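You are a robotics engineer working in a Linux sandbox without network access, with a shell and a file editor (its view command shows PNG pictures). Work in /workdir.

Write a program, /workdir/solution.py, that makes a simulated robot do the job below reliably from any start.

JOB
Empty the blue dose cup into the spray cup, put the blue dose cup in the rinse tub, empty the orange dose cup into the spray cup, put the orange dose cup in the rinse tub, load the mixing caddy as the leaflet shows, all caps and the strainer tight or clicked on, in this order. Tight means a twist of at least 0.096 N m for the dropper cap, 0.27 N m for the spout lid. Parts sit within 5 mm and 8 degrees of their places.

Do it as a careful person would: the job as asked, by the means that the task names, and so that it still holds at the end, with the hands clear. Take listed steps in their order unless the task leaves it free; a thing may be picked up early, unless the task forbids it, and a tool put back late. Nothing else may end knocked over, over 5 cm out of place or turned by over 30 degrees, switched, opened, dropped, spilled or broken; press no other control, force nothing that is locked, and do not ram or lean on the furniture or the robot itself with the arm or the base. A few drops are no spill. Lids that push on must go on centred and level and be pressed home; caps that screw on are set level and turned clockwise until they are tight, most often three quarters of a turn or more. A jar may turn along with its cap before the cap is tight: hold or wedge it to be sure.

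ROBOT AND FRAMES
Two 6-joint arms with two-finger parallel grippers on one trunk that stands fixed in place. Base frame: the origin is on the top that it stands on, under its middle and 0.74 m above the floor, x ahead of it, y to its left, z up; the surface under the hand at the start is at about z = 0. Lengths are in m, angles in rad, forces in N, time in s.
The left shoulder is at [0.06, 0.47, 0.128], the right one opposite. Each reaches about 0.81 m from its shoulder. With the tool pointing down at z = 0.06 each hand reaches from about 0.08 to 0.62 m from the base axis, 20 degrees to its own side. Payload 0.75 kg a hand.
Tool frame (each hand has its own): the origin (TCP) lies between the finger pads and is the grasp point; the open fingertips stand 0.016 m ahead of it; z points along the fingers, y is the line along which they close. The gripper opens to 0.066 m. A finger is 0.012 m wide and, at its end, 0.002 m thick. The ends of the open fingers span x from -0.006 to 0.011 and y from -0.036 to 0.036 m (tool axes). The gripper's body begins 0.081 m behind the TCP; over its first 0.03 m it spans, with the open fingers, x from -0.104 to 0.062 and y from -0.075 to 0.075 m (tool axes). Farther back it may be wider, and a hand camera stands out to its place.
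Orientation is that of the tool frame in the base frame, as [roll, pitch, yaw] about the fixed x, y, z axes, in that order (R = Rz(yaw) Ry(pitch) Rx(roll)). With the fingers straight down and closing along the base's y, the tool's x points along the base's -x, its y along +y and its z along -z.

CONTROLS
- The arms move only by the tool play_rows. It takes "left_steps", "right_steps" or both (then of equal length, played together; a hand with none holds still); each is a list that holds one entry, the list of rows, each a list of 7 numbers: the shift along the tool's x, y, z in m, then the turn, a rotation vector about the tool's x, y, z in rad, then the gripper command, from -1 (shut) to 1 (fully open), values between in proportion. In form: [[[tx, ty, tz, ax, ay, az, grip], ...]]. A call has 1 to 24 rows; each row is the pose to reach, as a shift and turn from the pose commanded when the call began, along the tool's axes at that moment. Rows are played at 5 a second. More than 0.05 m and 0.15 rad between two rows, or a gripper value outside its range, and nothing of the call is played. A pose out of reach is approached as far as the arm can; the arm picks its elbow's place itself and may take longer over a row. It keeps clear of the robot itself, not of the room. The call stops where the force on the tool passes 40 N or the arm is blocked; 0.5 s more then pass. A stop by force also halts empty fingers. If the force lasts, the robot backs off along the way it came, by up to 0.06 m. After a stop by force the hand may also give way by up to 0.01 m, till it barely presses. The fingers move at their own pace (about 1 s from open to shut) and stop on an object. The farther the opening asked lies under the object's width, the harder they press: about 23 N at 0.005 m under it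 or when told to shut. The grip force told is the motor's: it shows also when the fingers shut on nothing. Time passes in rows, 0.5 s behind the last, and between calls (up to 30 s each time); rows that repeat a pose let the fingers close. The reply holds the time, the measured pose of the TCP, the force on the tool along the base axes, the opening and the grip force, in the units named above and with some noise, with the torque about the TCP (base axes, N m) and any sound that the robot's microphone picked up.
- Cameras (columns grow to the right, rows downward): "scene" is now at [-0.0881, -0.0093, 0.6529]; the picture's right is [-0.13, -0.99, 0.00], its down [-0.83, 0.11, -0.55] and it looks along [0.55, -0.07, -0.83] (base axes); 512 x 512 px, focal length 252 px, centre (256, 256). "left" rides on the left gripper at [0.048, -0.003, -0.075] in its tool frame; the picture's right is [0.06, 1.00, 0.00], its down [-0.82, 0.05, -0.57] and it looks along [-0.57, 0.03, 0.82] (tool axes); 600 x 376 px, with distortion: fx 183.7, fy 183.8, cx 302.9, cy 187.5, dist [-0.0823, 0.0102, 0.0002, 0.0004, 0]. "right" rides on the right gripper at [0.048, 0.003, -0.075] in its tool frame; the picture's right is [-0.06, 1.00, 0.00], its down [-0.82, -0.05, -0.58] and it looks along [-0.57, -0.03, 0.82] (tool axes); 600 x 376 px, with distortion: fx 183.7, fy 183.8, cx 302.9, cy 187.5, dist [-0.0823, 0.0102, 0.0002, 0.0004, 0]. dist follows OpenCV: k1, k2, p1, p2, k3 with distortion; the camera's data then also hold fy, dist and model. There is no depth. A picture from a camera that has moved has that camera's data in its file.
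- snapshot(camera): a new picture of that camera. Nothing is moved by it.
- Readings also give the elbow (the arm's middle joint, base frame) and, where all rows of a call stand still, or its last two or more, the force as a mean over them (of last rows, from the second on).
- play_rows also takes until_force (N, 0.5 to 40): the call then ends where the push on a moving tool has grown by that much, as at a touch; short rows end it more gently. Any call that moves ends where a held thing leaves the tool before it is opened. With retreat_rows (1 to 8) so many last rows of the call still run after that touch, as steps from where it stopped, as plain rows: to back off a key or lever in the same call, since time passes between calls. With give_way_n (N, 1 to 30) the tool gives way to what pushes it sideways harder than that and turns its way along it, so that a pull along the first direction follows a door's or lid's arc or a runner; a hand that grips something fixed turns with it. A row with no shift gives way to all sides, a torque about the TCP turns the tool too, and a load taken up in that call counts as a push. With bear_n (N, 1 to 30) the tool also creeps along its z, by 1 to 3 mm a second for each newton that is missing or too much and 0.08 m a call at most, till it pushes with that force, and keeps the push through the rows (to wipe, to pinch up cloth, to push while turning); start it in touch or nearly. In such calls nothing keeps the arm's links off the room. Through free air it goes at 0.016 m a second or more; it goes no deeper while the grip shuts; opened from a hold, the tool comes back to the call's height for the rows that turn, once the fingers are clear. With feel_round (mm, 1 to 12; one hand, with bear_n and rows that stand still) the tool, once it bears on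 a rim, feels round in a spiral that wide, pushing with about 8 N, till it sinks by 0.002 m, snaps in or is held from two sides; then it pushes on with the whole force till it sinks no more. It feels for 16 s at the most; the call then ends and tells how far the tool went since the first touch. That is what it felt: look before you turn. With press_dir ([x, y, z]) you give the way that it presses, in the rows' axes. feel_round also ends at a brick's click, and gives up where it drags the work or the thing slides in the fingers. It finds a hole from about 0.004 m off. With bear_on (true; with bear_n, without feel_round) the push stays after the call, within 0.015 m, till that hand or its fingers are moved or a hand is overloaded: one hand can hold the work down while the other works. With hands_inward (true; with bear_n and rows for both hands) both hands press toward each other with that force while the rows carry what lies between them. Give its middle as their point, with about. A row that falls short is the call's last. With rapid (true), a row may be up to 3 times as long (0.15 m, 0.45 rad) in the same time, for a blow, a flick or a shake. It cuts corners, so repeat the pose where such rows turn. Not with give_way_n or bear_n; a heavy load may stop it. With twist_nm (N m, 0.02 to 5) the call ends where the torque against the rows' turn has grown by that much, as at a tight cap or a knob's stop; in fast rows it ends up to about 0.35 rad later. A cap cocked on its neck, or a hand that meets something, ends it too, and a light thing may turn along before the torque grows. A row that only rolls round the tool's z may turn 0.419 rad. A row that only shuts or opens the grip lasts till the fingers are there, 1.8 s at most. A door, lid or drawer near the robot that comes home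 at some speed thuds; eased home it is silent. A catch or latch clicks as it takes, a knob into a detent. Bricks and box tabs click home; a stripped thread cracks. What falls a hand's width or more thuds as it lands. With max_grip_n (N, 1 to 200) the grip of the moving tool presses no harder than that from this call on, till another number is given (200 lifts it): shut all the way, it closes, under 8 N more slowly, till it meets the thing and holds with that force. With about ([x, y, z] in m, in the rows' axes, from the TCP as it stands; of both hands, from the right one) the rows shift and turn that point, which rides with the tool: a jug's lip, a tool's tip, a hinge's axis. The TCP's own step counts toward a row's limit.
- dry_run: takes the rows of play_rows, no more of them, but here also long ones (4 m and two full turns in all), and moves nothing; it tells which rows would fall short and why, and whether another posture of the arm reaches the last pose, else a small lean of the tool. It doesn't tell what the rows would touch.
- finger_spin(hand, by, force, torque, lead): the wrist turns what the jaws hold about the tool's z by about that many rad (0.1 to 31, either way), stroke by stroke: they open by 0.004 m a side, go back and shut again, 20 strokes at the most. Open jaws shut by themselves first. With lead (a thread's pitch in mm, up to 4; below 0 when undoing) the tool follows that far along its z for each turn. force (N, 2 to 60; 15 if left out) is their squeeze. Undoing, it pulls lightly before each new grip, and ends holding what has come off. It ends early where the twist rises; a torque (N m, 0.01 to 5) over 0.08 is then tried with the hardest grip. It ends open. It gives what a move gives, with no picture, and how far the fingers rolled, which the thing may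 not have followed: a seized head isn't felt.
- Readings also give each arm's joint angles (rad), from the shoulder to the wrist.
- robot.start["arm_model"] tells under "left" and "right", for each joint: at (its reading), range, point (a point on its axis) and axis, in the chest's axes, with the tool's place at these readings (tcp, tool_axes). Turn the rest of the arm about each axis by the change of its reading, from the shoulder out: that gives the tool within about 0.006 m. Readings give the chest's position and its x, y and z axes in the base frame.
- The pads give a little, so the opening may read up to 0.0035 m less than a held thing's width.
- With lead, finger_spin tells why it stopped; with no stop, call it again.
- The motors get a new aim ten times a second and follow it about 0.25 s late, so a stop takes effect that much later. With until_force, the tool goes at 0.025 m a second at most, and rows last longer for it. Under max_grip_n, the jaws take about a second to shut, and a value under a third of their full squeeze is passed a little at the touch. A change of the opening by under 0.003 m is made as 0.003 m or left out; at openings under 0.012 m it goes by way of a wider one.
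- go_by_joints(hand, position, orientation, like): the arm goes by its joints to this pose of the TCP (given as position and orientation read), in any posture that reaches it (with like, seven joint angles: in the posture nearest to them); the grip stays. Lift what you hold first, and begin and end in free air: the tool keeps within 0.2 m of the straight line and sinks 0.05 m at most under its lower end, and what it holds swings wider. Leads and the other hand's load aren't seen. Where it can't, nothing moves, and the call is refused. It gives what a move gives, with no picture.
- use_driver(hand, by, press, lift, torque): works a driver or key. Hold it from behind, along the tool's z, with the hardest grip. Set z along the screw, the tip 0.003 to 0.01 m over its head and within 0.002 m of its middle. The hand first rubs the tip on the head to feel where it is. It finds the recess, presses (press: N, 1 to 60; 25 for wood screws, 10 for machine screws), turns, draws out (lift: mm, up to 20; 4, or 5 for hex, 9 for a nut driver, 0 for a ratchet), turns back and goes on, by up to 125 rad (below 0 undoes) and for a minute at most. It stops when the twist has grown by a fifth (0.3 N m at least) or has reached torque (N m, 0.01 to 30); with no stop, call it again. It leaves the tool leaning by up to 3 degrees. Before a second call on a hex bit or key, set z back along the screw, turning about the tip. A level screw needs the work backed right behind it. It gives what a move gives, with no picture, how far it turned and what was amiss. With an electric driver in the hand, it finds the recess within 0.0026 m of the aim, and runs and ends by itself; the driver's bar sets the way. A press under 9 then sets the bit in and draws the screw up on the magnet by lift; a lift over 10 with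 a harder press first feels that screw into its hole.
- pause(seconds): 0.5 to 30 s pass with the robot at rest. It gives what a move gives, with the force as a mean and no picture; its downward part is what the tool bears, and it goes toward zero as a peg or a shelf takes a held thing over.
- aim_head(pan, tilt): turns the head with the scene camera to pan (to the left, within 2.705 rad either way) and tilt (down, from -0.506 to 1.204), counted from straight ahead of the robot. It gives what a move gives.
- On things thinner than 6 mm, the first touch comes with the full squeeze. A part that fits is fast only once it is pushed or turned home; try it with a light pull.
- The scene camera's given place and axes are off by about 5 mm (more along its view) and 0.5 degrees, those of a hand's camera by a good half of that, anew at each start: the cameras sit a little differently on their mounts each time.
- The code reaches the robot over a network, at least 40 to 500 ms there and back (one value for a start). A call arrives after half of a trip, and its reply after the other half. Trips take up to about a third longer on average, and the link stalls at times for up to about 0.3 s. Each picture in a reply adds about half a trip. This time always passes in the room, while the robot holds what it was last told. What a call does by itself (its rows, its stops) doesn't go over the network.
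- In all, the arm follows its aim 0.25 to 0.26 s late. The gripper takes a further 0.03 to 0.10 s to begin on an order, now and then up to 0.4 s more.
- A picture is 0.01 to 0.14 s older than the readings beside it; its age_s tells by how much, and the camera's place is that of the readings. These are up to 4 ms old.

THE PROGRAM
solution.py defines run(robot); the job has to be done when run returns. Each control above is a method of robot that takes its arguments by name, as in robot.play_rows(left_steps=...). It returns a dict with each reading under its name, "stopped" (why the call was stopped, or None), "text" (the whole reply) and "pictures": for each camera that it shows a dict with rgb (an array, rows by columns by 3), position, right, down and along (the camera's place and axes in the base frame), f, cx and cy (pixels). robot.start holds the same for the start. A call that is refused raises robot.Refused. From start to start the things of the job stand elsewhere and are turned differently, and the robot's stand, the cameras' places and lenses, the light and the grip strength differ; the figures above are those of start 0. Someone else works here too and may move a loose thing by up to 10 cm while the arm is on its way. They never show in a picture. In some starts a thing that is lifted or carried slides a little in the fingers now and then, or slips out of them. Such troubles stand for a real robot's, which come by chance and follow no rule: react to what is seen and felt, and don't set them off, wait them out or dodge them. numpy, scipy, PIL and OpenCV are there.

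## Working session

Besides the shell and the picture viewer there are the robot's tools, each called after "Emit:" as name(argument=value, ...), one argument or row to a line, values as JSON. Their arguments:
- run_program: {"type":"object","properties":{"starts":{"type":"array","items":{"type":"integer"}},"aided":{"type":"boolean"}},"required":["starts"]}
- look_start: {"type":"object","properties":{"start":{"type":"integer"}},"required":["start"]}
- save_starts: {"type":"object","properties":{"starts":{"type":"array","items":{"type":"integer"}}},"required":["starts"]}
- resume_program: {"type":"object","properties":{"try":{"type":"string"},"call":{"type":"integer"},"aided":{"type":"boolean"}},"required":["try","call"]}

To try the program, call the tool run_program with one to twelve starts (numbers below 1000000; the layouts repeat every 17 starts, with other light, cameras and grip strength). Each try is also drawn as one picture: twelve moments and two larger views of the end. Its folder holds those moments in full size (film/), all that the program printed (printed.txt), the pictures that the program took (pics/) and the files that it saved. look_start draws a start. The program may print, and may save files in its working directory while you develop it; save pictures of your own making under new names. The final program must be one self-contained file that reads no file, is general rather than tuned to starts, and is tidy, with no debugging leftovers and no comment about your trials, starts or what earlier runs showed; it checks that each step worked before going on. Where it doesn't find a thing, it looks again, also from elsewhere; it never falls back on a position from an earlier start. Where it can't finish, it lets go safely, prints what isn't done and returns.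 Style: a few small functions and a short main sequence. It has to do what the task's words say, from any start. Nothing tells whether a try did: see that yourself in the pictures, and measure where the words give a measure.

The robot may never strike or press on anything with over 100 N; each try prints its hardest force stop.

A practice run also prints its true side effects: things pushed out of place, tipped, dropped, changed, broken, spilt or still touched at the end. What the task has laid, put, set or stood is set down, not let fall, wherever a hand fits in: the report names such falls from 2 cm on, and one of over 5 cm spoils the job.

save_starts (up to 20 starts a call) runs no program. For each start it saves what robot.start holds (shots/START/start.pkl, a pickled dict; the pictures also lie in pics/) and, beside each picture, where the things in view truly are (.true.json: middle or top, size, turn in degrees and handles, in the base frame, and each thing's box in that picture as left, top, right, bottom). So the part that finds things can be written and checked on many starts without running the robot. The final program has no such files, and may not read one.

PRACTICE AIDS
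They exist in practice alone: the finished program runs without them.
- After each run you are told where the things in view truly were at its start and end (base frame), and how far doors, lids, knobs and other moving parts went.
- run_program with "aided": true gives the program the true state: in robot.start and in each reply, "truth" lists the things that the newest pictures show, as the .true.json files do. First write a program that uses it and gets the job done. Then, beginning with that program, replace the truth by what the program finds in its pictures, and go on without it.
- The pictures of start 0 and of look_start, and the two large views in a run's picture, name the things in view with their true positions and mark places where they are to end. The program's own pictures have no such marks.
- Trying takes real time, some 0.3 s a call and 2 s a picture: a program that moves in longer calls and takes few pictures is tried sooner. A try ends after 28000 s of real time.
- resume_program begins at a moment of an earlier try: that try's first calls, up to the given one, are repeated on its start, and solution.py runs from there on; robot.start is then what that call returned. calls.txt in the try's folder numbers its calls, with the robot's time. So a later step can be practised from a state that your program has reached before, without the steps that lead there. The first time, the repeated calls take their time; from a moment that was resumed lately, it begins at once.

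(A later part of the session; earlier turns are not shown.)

Emit:
run_program(
  starts=[4,5,6,1],
  aided=true,
)

```text
start 4: the program ran to its end; ended at 346 s after 128 calls; force stops 0; side effects: none; picture: runs/034_start4/film.png
truly, at the start (base frame, m): blue dose cup middle [0.256, 0.176, 0.03], turned 156.0 degrees; spray cup middle [0.458, -0.158, 0.041], turned -89.0 degrees; rinse tub inside top [0.291, 0.335, 0.004], turned -77.0 degrees; orange dose cup middle [0.41, 0.139, 0.03], turned 28.0 degrees; mixing caddy middle [0.316, -0.1, 0.016], turned -97.0 degrees; reducer dropper middle [0.457, -0.383, 0.082], turned -105.0 degrees; gloss dropper middle [0.333, -0.378, 0.067], turned -90.0 degrees; paint dropper middle [0.291, -0.454, 0.049], turned 178.0 degrees; dropper cap middle [0.424, -0.477, 0.01], turned -52.0 degrees; dropper cap middle [0.245, -0.295, 0.018], turned 90.0 degrees; dropper cap middle [0.482, -0.302, 0.013], turned -95.0 degrees; spout lid middle [0.098, 0.136, 0.017], turned 114.0 degrees; paint strainer middle [0.416, 0.07, 0.016], turned -22.0 degrees; dust cap middle [0.493, 0.211, 0.014], turned -99.0 degrees; cup board middle [0.336, 0.15, 0.004], turned -90.0 degrees; rinse tub middle [0.291, 0.335, 0.011], turned -77.0 degrees
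truly, at the end (base frame, m): blue dose cup middle [0.256, 0.176, 0.03], turned 156.0 degrees; spray cup middle [0.458, -0.158, 0.041], turned -89.0 degrees; rinse tub inside top [0.291, 0.335, 0.004], turned -77.0 degrees; orange dose cup middle [0.41, 0.139, 0.03], turned 28.0 degrees; mixing caddy middle [0.316, -0.1, 0.016], turned -97.0 degrees; reducer dropper middle [0.457, -0.383, 0.082], turned -105.0 degrees; gloss dropper middle [0.333, -0.378, 0.067], turned -90.0 degrees; paint dropper middle [0.291, -0.454, 0.049], turned 178.0 degrees; dropper cap middle [0.424, -0.477, 0.01], turned -52.0 degrees; dropper cap middle [0.245, -0.295, 0.018], turned 90.0 degrees; dropper cap middle [0.482, -0.302, 0.013], turned -95.0 degrees; spout lid middle [0.098, 0.136, 0.017], turned 114.0 degrees; paint strainer middle [0.416, 0.07, 0.016], turned -22.0 degrees; dust cap middle [0.493, 0.211, 0.014], turned -99.0 degrees; rinse tub middle [0.291, 0.335, 0.011], turned -77.0 degrees; polishing cloth middle [0.338, -0.624, 0.017], its own corners [[0.347, -0.633, 0.001], [0.392, -0.538, 0.001], [0.364, -0.552, 0.034], [0.264, -0.756, 0.001]], 26% lying open
DONE 0
real 272 cpu 70 calls 128

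start 5: the program ran to its end; ended at 290 s after 100 calls; force stops 0; side effects: none; picture: runs/034_start5/film.png
truly, at the start (base frame, m): blue dose cup middle [0.536, 0.324, 0.022], turned 68.0 degrees; spray cup middle [0.196, 0.014, 0.041], turned -21.0 degrees; rinse tub inside top [0.303, 0.438, 0.004], turned -85.0 degrees; orange dose cup middle [0.436, 0.225, 0.03], turned 19.0 degrees; mixing caddy middle [0.336, 0.0, 0.016], turned -90.0 degrees; reducer dropper middle [0.094, -0.103, 0.074], turned -43.0 degrees; gloss dropper middle [0.333, -0.278, 0.067], turned -90.0 degrees; paint dropper middle [0.104, -0.321, 0.049], turned -3.0 degrees; dropper cap middle [0.452, -0.124, 0.01], turned 53.0 degrees; dropper cap middle [0.245, -0.195, 0.018], turned 90.0 degrees; dropper cap middle [0.312, -0.206, 0.018], turned -49.0 degrees; spout lid middle [0.446, 0.303, 0.025], turned -166.0 degrees; paint strainer middle [0.182, 0.37, 0.007], turned 176.0 degrees; dust cap middle [0.337, 0.37, 0.014], turned 0.0 degrees; polishing cloth middle [0.338, -0.524, 0.017], its own corners [[0.346, -0.533, 0.001], [0.391, -0.439, 0.001], [0.364, -0.452, 0.034], [0.264, -0.656, 0.001]], 26% lying open; cup board middle [0.336, 0.25, 0.004], turned -90.0 degrees
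truly, at the end (base frame, m): blue dose cup middle [0.536, 0.324, 0.022], turned 68.0 degrees; spray cup middle [0.196, 0.014, 0.041], turned -21.0 degrees; rinse tub inside top [0.303, 0.438, 0.004], turned -85.0 degrees; orange dose cup middle [0.436, 0.225, 0.03], turned 19.0 degrees; mixing caddy middle [0.336, 0.0, 0.016], turned -90.0 degrees; reducer dropper middle [0.094, -0.103, 0.074], turned -43.0 degrees; gloss dropper middle [0.333, -0.278, 0.067], turned -90.0 degrees; paint dropper middle [0.104, -0.321, 0.049], turned -3.0 degrees; dropper cap middle [0.452, -0.124, 0.01], turned 53.0 degrees; dropper cap middle [0.245, -0.195, 0.018], turned 90.0 degrees; dropper cap middle [0.312, -0.206, 0.018], turned -49.0 degrees; spout lid middle [0.446, 0.303, 0.025], turned -166.0 degrees; paint strainer middle [0.182, 0.37, 0.007], turned 176.0 degrees; dust cap middle [0.337, 0.37, 0.014], turned 0.0 degrees; polishing cloth middle [0.338, -0.524, 0.017], its own corners [[0.346, -0.533, 0.001], [0.391, -0.439, 0.001], [0.364, -0.452, 0.034], [0.264, -0.656, 0.001]], 26% lying open; rinse tub middle [0.303, 0.438, 0.011], turned -85.0 degrees
DONE 0
real 230 cpu 54 calls 100

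start 6: the program ran to its end; ended at 271 s after 96 calls; force stops 0; side effects: none; picture: runs/034_start6/film.png
truly, at the start (base frame, m): blue dose cup middle [0.492, 0.224, 0.022], turned 177.0 degrees; spray cup middle [0.252, 0.128, 0.049], turned 71.0 degrees; rinse tub inside top [0.288, 0.386, 0.004], turned -101.0 degrees; orange dose cup middle [0.466, 0.339, 0.022], turned 6.0 degrees; mixing caddy middle [0.336, -0.05, 0.016], turned -90.0 degrees; reducer dropper middle [0.568, -0.334, 0.025], turned 93.0 degrees; gloss dropper middle [0.333, -0.328, 0.067], turned -90.0 degrees; paint dropper middle [0.133, -0.346, 0.018], turned 91.0 degrees; dropper cap middle [0.381, -0.267, 0.018], turned 168.0 degrees; dropper cap middle [0.245, -0.245, 0.018], turned 90.0 degrees; dropper cap middle [0.465, -0.094, 0.01], turned -177.0 degrees; spout lid middle [0.153, 0.199, 0.021], turned -4.0 degrees; paint strainer middle [0.26, 0.276, 0.015], turned -112.0 degrees; dust cap middle [0.304, 0.28, 0.022], turned -84.0 degrees; polishing cloth middle [0.338, -0.574, 0.017], its own corners [[0.346, -0.583, 0.001], [0.391, -0.489, 0.001], [0.364, -0.502, 0.034], [0.264, -0.706, 0.001]], 26% lying open; cup board middle [0.307, 0.204, 0.004], turned -95.0 degrees
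truly, at the end (base frame, m): blue dose cup middle [0.492, 0.224, 0.022], turned 177.0 degrees; spray cup middle [0.252, 0.128, 0.049], turned 71.0 degrees; rinse tub inside top [0.288, 0.386, 0.004], turned -101.0 degrees; orange dose cup middle [0.466, 0.339, 0.022], turned 6.0 degrees; mixing caddy middle [0.336, -0.05, 0.016], turned -90.0 degrees; reducer dropper middle [0.568, -0.334, 0.025], turned 93.0 degrees; gloss dropper middle [0.333, -0.328, 0.067], turned -90.0 degrees; paint dropper middle [0.133, -0.346, 0.018], turned 91.0 degrees; dropper cap middle [0.381, -0.267, 0.018], turned 168.0 degrees; dropper cap middle [0.245, -0.245, 0.018], turned 90.0 degrees; dropper cap middle [0.465, -0.094, 0.01], turned -177.0 degrees; spout lid middle [0.153, 0.199, 0.021], turned -4.0 degrees; paint strainer middle [0.26, 0.276, 0.015], turned -112.0 degrees; dust cap middle [0.304, 0.28, 0.022], turned -84.0 degrees; rinse tub middle [0.288, 0.386, 0.011], turned -101.0 degrees; polishing cloth middle [0.338, -0.574, 0.017], its own corners [[0.346, -0.583, 0.001], [0.391, -0.489, 0.001], [0.364, -0.502, 0.034], [0.264, -0.706, 0.001]], 26% lying open
DONE 0
real 208 cpu 54 calls 96

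start 1: the program ran to its end; ended at 285 s after 98 calls; force stops 0; side effects: none; picture: runs/034_start1/film.png
truly, at the start (base frame, m): blue dose cup middle [0.462, 0.207, 0.022], turned 156.0 degrees; spray cup middle [0.31, 0.237, 0.049], turned 90.0 degrees; rinse tub inside top [0.25, 0.396, 0.004], turned -78.0 degrees; orange dose cup middle [0.395, 0.167, 0.03], turned -44.0 degrees; mixing caddy middle [0.288, -0.061, 0.016], turned -92.0 degrees; reducer dropper middle [0.42, -0.137, 0.074], turned 80.0 degrees; gloss dropper middle [0.283, -0.328, 0.067], turned -90.0 degrees; paint dropper middle [0.189, -0.425, 0.017], turned -169.0 degrees; dropper cap middle [0.417, -0.352, 0.015], turned -46.0 degrees; dropper cap middle [0.195, -0.245, 0.018], turned 90.0 degrees; dropper cap middle [0.408, -0.271, 0.018], turned -152.0 degrees; spout lid middle [0.102, -0.059, 0.017], turned -117.0 degrees; paint strainer middle [0.374, 0.309, 0.007], turned -61.0 degrees; dust cap middle [0.011, 0.19, 0.014], turned -40.0 degrees; polishing cloth middle [0.288, -0.574, 0.017], its own corners [[0.296, -0.583, 0.001], [0.341, -0.489, 0.001], [0.314, -0.502, 0.034], [0.214, -0.706, 0.001]], 26% lying open; cup board middle [0.286, 0.2, 0.004], turned -90.0 degrees
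truly, at the end (base frame, m): blue dose cup middle [0.462, 0.207, 0.022], turned 156.0 degrees; spray cup middle [0.31, 0.237, 0.049], turned 90.0 degrees; rinse tub inside top [0.25, 0.396, 0.004], turned -78.0 degrees; orange dose cup middle [0.395, 0.167, 0.03], turned -44.0 degrees; mixing caddy middle [0.288, -0.061, 0.016], turned -92.0 degrees; reducer dropper middle [0.42, -0.137, 0.074], turned 80.0 degrees; gloss dropper middle [0.283, -0.328, 0.067], turned -90.0 degrees; paint dropper middle [0.189, -0.425, 0.017], turned -169.0 degrees; dropper cap middle [0.417, -0.352, 0.015], turned -46.0 degrees; dropper cap middle [0.195, -0.245, 0.018], turned 90.0 degrees; dropper cap middle [0.408, -0.271, 0.018], turned -152.0 degrees; spout lid middle [0.102, -0.059, 0.017], turned -117.0 degrees; paint strainer middle [0.374, 0.309, 0.007], turned -61.0 degrees; dust cap middle [0.011, 0.19, 0.014], turned -40.0 degrees; polishing cloth middle [0.288, -0.574, 0.017], its own corners [[0.296, -0.583, 0.001], [0.341, -0.489, 0.001], [0.314, -0.502, 0.034], [0.214, -0.706, 0.001]], 26% lying open; rinse tub middle [0.25, 0.396, 0.011], turned -78.0 degrees
DONE 0
real 225 cpu 59 calls 98
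```

```bash
cd /workdir/runs; for d in 03[4-7]*; do echo == $d; cut -c1-900 $d/out.txt | grep -E "FOUND|GAPS|reconsid|TROUB|STOP|False|Trace|Error"; done
```

```text
== 034_start1
[  59]       reconsidered gloss [ 0.278 -0.328  0.008] 0 -> [ 0.278 -0.328  0.008] 0
[  72]       reconsidered reducer [ 0.417 -0.137  0.   ] 0 -> [ 0.417 -0.137  0.   ] 0
[  93]       reconsidered spray cup [0.307 0.239 0.009] 0 -> [0.308 0.238 0.008] 0
[  97] FOUND caddy:[ 0.284 -0.061  0.016],0 cup_boa:[0.283 0.202 0.004],0 bot_boa:[ 0.281 -0.29   0.004],0 rin_tub:[0.248 0.401 0.011],0 leafl:[ 0.592 -0.079  0.133],0 reduc:[ 0.416 -0.138  0.074],0 gloss:[ 0.278 -0.328  0.067],0 paint:[ 0.183 -0.426  0.018],90 spr_cup:[0.307 0.238 0.049],0 blu_dos:[0.461 0.208 0.022],0 ora_dos:[0.393 0.168 0.03 ],1 spo_lid:[ 0.097 -0.057  0.017],0 ora_cap:[ 0.411 -0.353  0.017],67 blu_cap:[ 0.19  -0.244  0.017],0 bla_cap:[ 0.403 -0.271  0.017],0 dus_cap:[0.007 0.194 0.014],0 strai:[0.373 0.311 0.006],113
[  97] GAPS reduc:[ 3.5  1.  -0.3],0/0.0 gloss:[ 5.3  0.1 -0.4],0/0.1 paint:[ 6.4  0.7 -0.7],90/90.4 spr_cup:[ 2.8 -1.4 -0.2],0/0.2 blu_dos:[ 1.  -0.7  0.1],0/0.2 ora_dos:[ 2.3 -0.6  0.3],0/0.6 spo_lid:[ 4.9 -2.3 -0.2],0/0.2 ora_cap:[ 5.7  0.7 -2. ],29/66.9 blu_cap:[ 5.4 -1.   0.6],0/0.2 bla_cap:[4.6 0.3 0.9],0/0.3 dus_cap:[ 4.5 -3.9 -0.1],0/0.1 strai:[ 1.3 -2.4  0.8],82/113.4
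== 034_start4
[  53]       reconsidered paint [ 0.288 -0.459 -0.   ] 0 -> [ 0.288 -0.459 -0.   ] 0
[  57]       reconsidered reducer [ 0.456 -0.389  0.008] 0 -> [ 0.456 -0.389  0.008] 0
[  65]       reconsidered black cap [ 0.484 -0.307  0.   ] 0 -> [ 0.481 -0.308 -0.   ] 0
[  76]     reconsidered black cap [ 0.482 -0.307  0.   ] 0 -> [ 0.473 -0.307  0.011] 89
[  98]       reconsidered spout lid [0.101 0.136 0.   ] 0 -> [0.101 0.135 0.   ] 0
[ 102]       reconsidered orange dose cup [0.414 0.136 0.008] 0 -> [0.414 0.136 0.008] 0
[ 127] FOUND caddy:[ 0.317 -0.104  0.016],0 cup_boa:[0.34  0.148 0.004],0 bot_boa:[ 0.335 -0.344  0.004],0 rin_tub:[0.295 0.336 0.011],0 leafl:[ 0.638 -0.121  0.133],0 reduc:[ 0.456 -0.389  0.082],0 gloss:[ 0.332 -0.382  0.067],0 paint:[ 0.288 -0.459  0.049],0 spr_cup:[ 0.459 -0.163  0.041],0 blu_dos:[0.26  0.174 0.03 ],0 ora_dos:[0.415 0.135 0.03 ],0 spo_lid:[0.1   0.135 0.017],0 ora_cap:[ 0.421 -0.483  0.009],0 blu_cap:[ 0.244 -0.298  0.017],0 bla_cap:[ 0.482 -0.308  0.011],89 dus_cap:[0.499 0.208 0.013],92 strai:[0.419 0.067 0.016],78
[ 127] GAPS reduc:[ 0.9  5.6 -0. ],0/0.1 gloss:[ 1.4  4.5 -0.3],0/0.1 paint:[2.7 4.9 0.2],0/0.0 spr_cup:[-0.7  5.  -0.4],0/0.1 blu_dos:[-3.6  1.8 -0.3],0/0.4 ora_dos:[-4.7  3.8  0.3],0/0.0 spo_lid:[-2.   0.8 -0. ],0/0.1 ora_cap:[2.5 6.  0.9],0/0.2 blu_cap:[1.1 3.1 0.7],0/0.3 bla_cap:[0.3 5.9 1.6],90/89.3 dus_cap:[-5.6  3.2  1.1],89/92.2 strai:[-2.9  3.5  0.1],79/77.6
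== 034_start5
[  54]       reconsidered paint [ 0.104 -0.317  0.   ] 0 -> [ 0.104 -0.317  0.   ] 0
[  83]       reconsidered orange dose cup [0.437 0.231 0.008] 0 -> [0.437 0.231 0.008] 0
[  87]       reconsidered spout lid [0.447 0.31  0.009] 0 -> [0.447 0.31  0.009] 1
[  99] FOUND caddy:[0.337 0.005 0.016],0 cup_boa:[0.337 0.257 0.004],0 bot_boa:[ 0.337 -0.235  0.004],0 rin_tub:[0.304 0.446 0.011],0 leafl:[0.631 0.029 0.133],0 reduc:[ 0.094 -0.098  0.074],0 gloss:[ 0.334 -0.274  0.067],0 paint:[ 0.104 -0.317  0.049],0 spr_cup:[0.197 0.019 0.041],0 blu_dos:[0.539 0.331 0.022],0 ora_dos:[0.438 0.231 0.03 ],0 spo_lid:[0.447 0.311 0.026],1 ora_cap:[ 0.454 -0.119  0.009],0 blu_cap:[ 0.246 -0.19   0.017],0 bla_cap:[ 0.313 -0.201  0.017],0 dus_cap:[0.337 0.377 0.014],94 strai:[0.182 0.377 0.008],82
[  99] GAPS reduc:[-0.1 -4.6 -0.4],0/0.1 gloss:[-1.5 -4.5 -0.4],0/0.1 paint:[ 0.1 -4.2  0.2],0/0.0 spr_cup:[-0.7 -5.3 -0.3],0/0.2 blu_dos:[-2.7 -7.4  0. ],0/0.3 ora_dos:[-1.7 -5.5  0.2],0/0.2 spo_lid:[-1.  -7.7 -1.2],0/0.9 ora_cap:[-1.7 -5.1  0.5],0/0.3 blu_cap:[-1.  -4.7  0.5],0/0.2 bla_cap:[-1.1 -4.7  0.6],0/0.3 dus_cap:[-0.2 -7.2 -0.3],89/93.7 strai:[-0.  -6.6 -1. ],82/82.2
== 034_start6
[  57]       reconsidered gloss [ 0.335 -0.328  0.008] 0 -> [ 0.335 -0.328  0.008] 0
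[  75]       reconsidered spray cup [0.254 0.13  0.009] 0 -> [0.254 0.129 0.009] 0
[  95]       reconsidered orange dose cup [ 0.47   0.342 -0.   ] 0 -> [0.469 0.342 0.   ] 0
[  95] FOUND caddy:[ 0.338 -0.049  0.016],0 cup_boa:[0.31  0.206 0.004],0 bot_boa:[ 0.338 -0.29   0.004],0 rin_tub:[0.291 0.389 0.011],0 leafl:[ 0.638 -0.046  0.133],0 reduc:[ 0.571 -0.335  0.025],90 gloss:[ 0.335 -0.328  0.067],0 paint:[ 0.134 -0.346  0.018],90 spr_cup:[0.254 0.129 0.05 ],0 blu_dos:[0.496 0.225 0.022],0 ora_dos:[0.47  0.342 0.022],0 spo_lid:[0.155 0.201 0.021],9 ora_cap:[ 0.383 -0.267  0.017],0 blu_cap:[ 0.247 -0.245  0.017],0 bla_cap:[ 0.468 -0.094  0.009],0 dus_cap:[0.307 0.282 0.022],1 strai:[0.263 0.278 0.016],80
[  95] GAPS reduc:[-2.5  0.7 -0.3],90/90.3 gloss:[-1.8  0.4 -0.4],0/0.1 paint:[-1.3  0.4 -0.3],90/90.0 spr_cup:[-2.3 -1.2 -0.6],0/0.2 blu_dos:[-3.6 -1.5  0. ],0/0.2 ora_dos:[-3.5 -2.5 -0. ],0/0.1 spo_lid:[-1.8 -2.3 -0.2],8/9.0 ora_cap:[-2.   0.1  0.6],0/0.1 blu_cap:[-1.6 -0.2  0.5],0/0.2 bla_cap:[-2.7 -0.4  0.8],0/0.1 dus_cap:[-2.8 -2.1 -0.1],0/0.7 strai:[-3.1 -2.1 -0.9],82/80.3
```

```bash
cd /workdir; wc -l src/*.py dev/*.py; cat src/p1_geometry.py src/p2_shapes.py
```

```text
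   146 src/p1_geometry.py
   169 src/p2_shapes.py
    68 src/p2b_things.py
   163 src/p3_vision.py
   432 src/p4_world.py
   206 src/p5_motion.py
   141 src/p6_looking.py
   380 src/p7_handling.py
   190 src/p8_closing.py
   109 src/p9_job.py
     9 dev/a1.py
    19 dev/a2.py
    34 dev/a3.py
    11 dev/a4.py
    34 dev/a5.py
    25 dev/a6.py
    30 dev/a7.py
    18 dev/b1.py
    77 dev/b2.py
    26 dev/b3.py
    57 dev/b4.py
    37 dev/b5.py
     5 dev/build.py
    44 dev/c1.py
    14 dev/c2.py
    28 dev/c3.py
    17 dev/c4.py
    11 dev/c5.py
    59 dev/cad0.py
    14 dev/ck.py
    22 dev/d1.py
     7 dev/d2.py
    11 dev/d3.py
     6 dev/d4.py
    36 dev/dv.py
    26 dev/e1.py
     8 dev/e10.py
    28 dev/e11.py
    19 dev/e12.py
    29 dev/e2.py
    18 dev/e3.py
    23 dev/e4.py
    24 dev/e5.py
    21 dev/e6.py
    19 dev/e7.py
    23 dev/e8.py
    15 dev/e9.py
     8 dev/ed.py
    19 dev/f1.py
    29 dev/full.py
    23 dev/g1.py
     4 dev/g2.py
    18 dev/g3.py
    18 dev/h1.py
    68 dev/kin0.py
    16 dev/lay.py
  2004 dev/lib.py
    19 dev/sh.py
    26 dev/survey0.py
   117 dev/tr.py
    18 dev/vis0.py
  5295 total
"""Pours both dose cups into the spray cup, rinses them and loads the mixing caddy.

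All things are known by their shapes and colours. One Kalman filter holds their poses together with
the errors of the arms and cameras, and each picture corrects it through the outlines that it shows.
Grips, paths and pours are chosen by trying many of them against that model.
"""
from contextlib import contextmanager, suppress
from dataclasses import dataclass
from functools import lru_cache
from itertools import chain, islice, product

import cv2
import numpy as np
from scipy.ndimage import gaussian_filter1d
from scipy.spatial import ConvexHull
from scipy.spatial.transform import Rotation

MM = 0.001
DEG = np.pi / 180
X, Y, Z = 0, 1, 2
UP = np.array([0.0, 0.0, 1.0])


class Trouble(Exception):
    """A step did not work."""


# ---------------------------------------------------------------- poses (4 x 4, single or stacked)

def shift(x=0.0, y=0.0, z=0.0):
    place = np.stack(np.broadcast_arrays(x, y, z), -1)
    pose = np.tile(np.eye(4), place.shape[:-1] + (1, 1))
    pose[..., :3, 3] = place
    return pose


def turn(axis, angle):
    pose = np.tile(np.eye(4), np.shape(angle) + (1, 1))
    i, j = (axis + 1) % 3, (axis + 2) % 3
    pose[..., i, i] = pose[..., j, j] = np.cos(angle)
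    pose[..., j, i], pose[..., i, j] = np.sin(angle), -np.sin(angle)
    return pose


def pose_of(place, rotation):
    pose = shift(*np.moveaxis(np.asarray(place, float), -1, 0))
    pose[..., :3, :3] = rotation
    return pose


def nudge(step):
    """The pose that a shift and a rotation vector make."""
    step = np.asarray(step, float)
    return pose_of(step[..., :3], Rotation.from_rotvec(step[..., 3:]).as_matrix())


def inverse(pose):
    back = np.swapaxes(pose[..., :3, :3], -1, -2)
    return pose_of(-(back @ pose[..., :3, 3:])[..., 0], back)


def gap(start, end):
    """Shift and rotation vector from one pose to another, in the axes of the first."""
    step = inverse(start) @ end
    return np.concatenate([step[..., :3, 3], Rotation.from_matrix(step[..., :3, :3]).as_rotvec()], -1)


def carry(pose, points):
    return points @ np.swapaxes(pose[..., :3, :3], -1, -2) + pose[..., None, :3, 3]


def adjoint(pose):
    """Takes a small step in the axes of this pose to the same step in the axes of its parent."""
    rotation = pose[:3, :3]
    return np.block([[rotation, np.cross(pose[:3, 3], rotation.T).T], [np.zeros((3, 3)), rotation]])


def norm(vectors):
    return np.sqrt(np.einsum("...i,...i", vectors, vectors))


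def unit(vectors):
    return vectors / (norm(vectors)[..., None] + 1e-12)


def along(place, axis, toward=(0.6, 0.64, 0.48)):
    """The pose at a place with its z along an axis and its x as near to a direction as can be."""
    axis = np.broadcast_to(unit(np.asarray(axis, float)), np.shape(place))
    side = unit(np.cross(axis, toward))
    return pose_of(place, np.stack([np.cross(side, axis), side, axis], -1))


def tilt_of(pose):
    return np.arccos(np.clip(pose[..., 2, 2], -1, 1))


def grid(*axes):
    return np.stack(np.meshgrid(*axes, indexing="ij"), -1).reshape(-1, len(axes))


# ---------------------------------------------------------------- the arms' build

SHOULDERS = {"left": (0.06, 0.47, 0.128), "right": (0.06, -0.47, 0.128)}
JOINT_SIGNS = {"left": np.array([-1, 1, 1, -1, 1, -1]), "right": np.ones(6)}
UPPER_ARM, UPPER_BEND = np.hypot(0.06, 0.3), np.arctan2(0.06, 0.3)
FOREARM, HAND = 0.3, 0.1997
JOINTS_LOW = np.array([-2.6, -1.7, 0.5, -2.9, 0.2, -2.95])
JOINTS_HIGH = np.array([2.6, 1.17, 3.0, 2.9, 2.14, 2.95])
OPENING = 0.066


def camera_mount(side):
    sign = 1 if side == "right" else -1
    rotation = Rotation.from_euler("xyz", [-35.1, 0, 90 + sign * 3.43], degrees=True)
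    return pose_of([0.0477, sign * 0.0028, -0.0748], rotation.as_matrix())


def link_poses(q):
    """Poses of elbow, wrist and tool, seen from the shoulder."""
    q = np.moveaxis(q, -1, 0)
    elbow = turn(Z, q[0]) @ turn(Y, q[1]) @ shift(0.06, 0, 0.3) @ turn(Y, q[2])
    wrist = elbow @ shift(z=FOREARM) @ turn(Z, q[3]) @ turn(Y, q[4])
    return elbow, wrist, wrist @ turn(Z, q[5]) @ shift(z=HAND)


def joints_for(tool):
    """Joint angles, with the elbow up, for tool poses seen from the shoulder; a straight arm if too far."""
    wrist = tool[..., :3, 3] - HAND * tool[..., :3, 2]
    waist = np.arctan2(wrist[..., 1], wrist[..., 0])
    cosine = (norm(wrist) ** 2 - UPPER_ARM ** 2 - FOREARM ** 2) / (2 * UPPER_ARM * FOREARM)
    bend = np.arccos(np.clip(cosine, -1, 1))
    lean = (np.arctan2(norm(wrist[..., :2]), wrist[..., 2])
            - np.arctan2(FOREARM * np.sin(bend), UPPER_ARM + FOREARM * np.cos(bend)))
    rest = turn(Y, -lean - bend) @ turn(Z, -waist) @ tool
    return np.stack([waist, lean - UPPER_BEND, bend + UPPER_BEND, np.arctan2(rest[..., 1, 2], rest[..., 0, 2]),
                     tilt_of(rest), np.arctan2(rest[..., 2, 1], -rest[..., 2, 0])], -1)


def gravity_loads(q):
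    """How hard the arm's own weight pulls on each joint, about 1 at the most."""
    upper, fore = q[..., 1] + UPPER_BEND, q[..., 1] + q[..., 2]
    sin_roll, cos_roll, sin_pitch, cos_pitch = np.sin(q[..., 3]), np.cos(q[..., 3]), np.sin(q[..., 4]), np.cos(q[..., 4])
    hand = np.cos(fore) * cos_roll * sin_pitch + np.sin(fore) * cos_pitch
    return np.stack([0 * fore, 0.5 * np.sin(upper) + 0.4 * np.sin(fore) + 0.1 * hand,
                     0.78 * np.sin(fore) + 0.22 * hand, -np.sin(fore) * sin_roll * sin_pitch,
                     np.sin(fore) * cos_roll * cos_pitch + np.cos(fore) * sin_pitch, 0 * fore], -1)


# ---------------------------------------------------------------- shapes

GROUND, TABLE, WOOD, BLACK, GREY, SLATE, WHITE, ORANGE, BLUE, SKY, YELLOW, RED, PURPLE, CLEAR, OTHER = range(15)
EDGE = np.dtype([("point", float, 3), ("tangent", float, 3), ("outward", float, 3),
                 ("inner", int), ("outer", int), ("liquid", bool)])


def edges(point, tangent, outward, inner, outer):
    """Points of an outline with the colours on both sides."""
    found = np.zeros(len(point), EDGE)
    for field, value in zip(EDGE.names, (point, tangent, outward, inner, outer)):
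        found[field] = value
    return found


def circle(count):
    angle = np.arange(count) * 2 * np.pi / count
    return np.stack([np.cos(angle), np.sin(angle), 0 * angle], -1)


class Lathe:
    """A round shape with its foot at z = 0.

    The profile runs up the outside as (radius, height, rounding, colour from here on), in mm.
    """

    CELL, BORDER = 0.25 * MM, 0.05

    def __init__(self, *profile):
        corners = np.array([row[:2] for row in profile], float) * MM
        rings = [(*corners[0], profile[0][3], False)]
        for i, (_, _, rounding, colour) in enumerate(profile[1:-1], 1):
            before, after = unit(corners[i] - corners[i - 1]), unit(corners[i + 1] - corners[i])
            marked = colour != rings[-1][2] or (before @ after < 0.7 and rounding < 2)
            if rounding:
                start, end = corners[i] - rounding * MM * before, corners[i] + rounding * MM * after
                middle = 0.2 * (start + end) + 0.6 * corners[i]
                rings += [(*start, rings[-1][2], False), (*middle, colour, marked), (*end, colour, False)]
            else:
                rings.append((*corners[i], colour, marked))
        rings.append((*corners[-1], OTHER, False))
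        self.r, self.z, self.colours, self.marked = map(np.array, zip(*rings))
        self.radius, self.height = self.r.max(), self.z.max()
        self.middle, self.reach = UP * self.height / 2, np.hypot(self.radius, self.height / 2)
        storeys = np.linspace(0, self.height, int(self.height / 0.012) + 2)[1:-1]
        r, z = np.r_[self.r, np.interp(storeys, self.z, self.r)], np.r_[self.z, storeys]
        self.skin = (r[:, None, None] * circle(12) + z[:, None, None] * UP).reshape(-1, 3)
        self.field = self.distance_map()
        self.opaque = self

    def distance_map(self):
        cells = np.stack([self.r, self.z + self.BORDER], -1) / self.CELL
        size = (np.array([self.height + 2 * self.BORDER, self.radius + self.BORDER]) / self.CELL).astype(int)
        solid = cv2.fillPoly(np.zeros(size, np.uint8), [cells.round().astype(np.int32)], 1)
        return self.CELL * (cv2.distanceTransform(1 - solid, cv2.DIST_L2, 5) - cv2.distanceTransform(solid, cv2.DIST_L2, 5))

    def distance(self, points):
        rows = np.clip((points[..., 2] + self.BORDER) / self.CELL + 0.5, 0, self.field.shape[0] - 1)
        columns = np.minimum(norm(points[..., :2]) / self.CELL + 0.5, self.field.shape[1] - 1)
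        return self.field[rows.astype(int), columns.astype(int)]

    def outline(self, eye):
        """Rims, creases and side lines as an eye sees them, the hidden ones included."""
        step = unit(np.stack([np.diff(self.r), np.diff(self.z)], -1))
        radial = circle(48)
        points = self.r[:, None, None] * radial + self.z[:, None, None] * UP
        runs = step[:, :1, None] * radial + step[:, 1:, None] * UP
        normals = step[:, 1:, None] * radial - step[:, :1, None] * UP
        facing = (normals * (eye - points[:-1])).sum(-1) > 0
        convex = step[:-1, 0] * step[1:, 1] - step[:-1, 1] * step[1:, 0] > -1e-6
        below, above = facing[:-1], facing[1:]
        i, k = np.nonzero(((below != above) & convex[:, None]) | (below & above & self.marked[1:-1, None]))
        from_below = below[i, k]
        rims = edges(points[i + 1, k], np.cross(UP, radial[k]), np.where(from_below[:, None], runs[i, k], -runs[i + 1, k]),
                     self.colours[i + ~from_below], np.where(from_below & above[i, k], self.colours[i + 1], OTHER))
        return np.concatenate([rims, self.side_lines(eye, step)])

    def facing(self, poses, eye):
        """The same poses, spun so that their x points toward the eye."""
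        return along(poses[:, :3, 3], poses[:, :3, 2], eye - poses[:, :3, 3])

    def side_lines(self, eye, step):
        way = np.r_[0, np.cumsum(np.hypot(np.diff(self.r), np.diff(self.z)))]
        spots = np.arange(MM, way[-1], min(self.radius / 8, 3 * MM))
        band = np.searchsorted(way, spots) - 1
        r, z, (dr, dz) = np.interp(spots, way, self.r), np.interp(spots, way, self.z), step[band].T
        cosine = (r + dr * (eye[2] - z) / np.maximum(dz, 1e-6)) / (norm(eye[:2]) + 1e-9)
        seen = np.tile(np.nonzero((dz > 0.3) & (np.abs(cosine) < 0.97))[0], 2)
        angle = np.arctan2(eye[1], eye[0]) + np.arccos(cosine[seen]) * np.repeat([1, -1], len(seen) // 2)
        radial = np.stack([np.cos(angle), np.sin(angle), 0 * angle], -1)
        r, z, dr, dz = (value[seen, None] for value in (r, z, dr, dz))
        return edges(r * radial + z * UP, dr * radial + dz * UP, dz * radial - dr * UP, self.colours[band[seen]], OTHER)


class ClearCup(Lathe):
    """A cup of which mostly the white paint in it shows."""

    def __init__(self, radius, height, level):
        super().__init__((0, 0, 0, CLEAR), (radius, 0, 1, CLEAR), (radius, height, 0, CLEAR), (0, height, 0, CLEAR))
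        self.opaque = Lathe((0, 0, 0, WHITE), (radius - 0.3, 0, 2, WHITE), (radius - 0.3, level, 0, WHITE), (0, level, 0, WHITE))

    def outline(self, eye):
        paint, wall = self.opaque.outline(eye), super().outline(eye)
        depth = self.opaque.height - paint["point"][:, 2]
        paint["liquid"] = depth < 1e-6
        return np.concatenate([paint[paint["liquid"] | (depth > 0.006)], wall[wall["point"][:, 2] > self.opaque.height + 0.015]])


class Block:
    """A shape between two level rectangles, each given as (z, x from, x to, y from, y to) in mm."""

    def __init__(self, low, high, top=BLACK, side=BLACK, holes=(), spacing=22):
        self.corners = MM * np.array([[(x0, y0, z), (x1, y0, z), (x1, y1, z), (x0, y1, z)] for z, x0, x1, y0, y1 in (low, high)])
        points = self.corners.reshape(-1, 3)
        self.planes = np.unique(ConvexHull(points).equations.round(6) + 0.0, axis=0)
        self.middle, self.height = points.mean(0), high[0] * MM
        self.reach = norm(points - self.middle).max()
        self.top, self.side, self.holes, self.colours = top, side, holes, np.array([top])
        self.skin = self.surface_points(np.multiply(spacing, MM))
        self.opaque = self

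    def surface_points(self, spacing):
        size = np.ptp(self.corners.reshape(-1, 3), axis=0)
        shares = grid(*(np.linspace(0, 1, int(count) + 2) for count in size / spacing))
        shares = shares[(shares % 1 == 0).any(-1)]
        low, high = ((1 - shares) * level[0] + shares * level[2] for level in self.corners)
        return low + shares[:, 2:] * (high - low)

    def distance(self, points):
        distance = (self.planes[:, :3] @ points.reshape(-1, 3).T + self.planes[:, 3:]).max(0).reshape(points.shape[:-1])
        for x, y, radius, floor in self.holes:
            distance = np.maximum(distance, np.minimum(radius - norm(points[..., :2] - (x, y)), points[..., 2] - floor))
        return distance

    def facing(self, poses, eye):
        return poses

    def outline(self, eye):
        found = []
        for i in range(4):
            (low_from, high_from), (low_to, high_to) = self.corners[:, i], self.corners[:, (i + 1) % 4]
            tangent = unit(low_to - low_from)
            slope = unit(np.cross(np.cross(tangent, high_from - low_from), tangent))
            facing = np.cross(tangent, slope) @ (eye - low_from) > 0
            lines = [(high_from, high_to, np.cross(tangent, UP), self.top, self.side if facing else OTHER)]
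            for start, end, outward, inner, outer in lines + [(low_from, low_to, -slope, self.side, OTHER)] * bool(facing):
                points = np.linspace(start, end, int(norm(end - start) / (6 * MM)) + 2)[1:-1]
                found.append(edges(points, tangent, outward, inner, outer))
        for x, y, radius, _ in self.holes:
            radial = circle(32)
            found.append(edges((x, y, self.height) + radius * radial, np.cross(UP, radial), -radial, self.top, self.side))
        return np.concatenate(found)


class Tub(Block):
    """An open box."""

    def __init__(self, length, width, height, wall, colour):
        super().__init__(*levels(length, width, 0, height), colour, colour)
        self.hollow = Block(*levels(length - 2 * wall, width - 2 * wall, wall, 3 * height))

    def distance(self, points):
        return np.maximum(super().distance(points), -self.hollow.distance(points))


def levels(length, width, *heights):
    return [(z, -length / 2, length / 2, -width / 2, width / 2) for z in heights]
```

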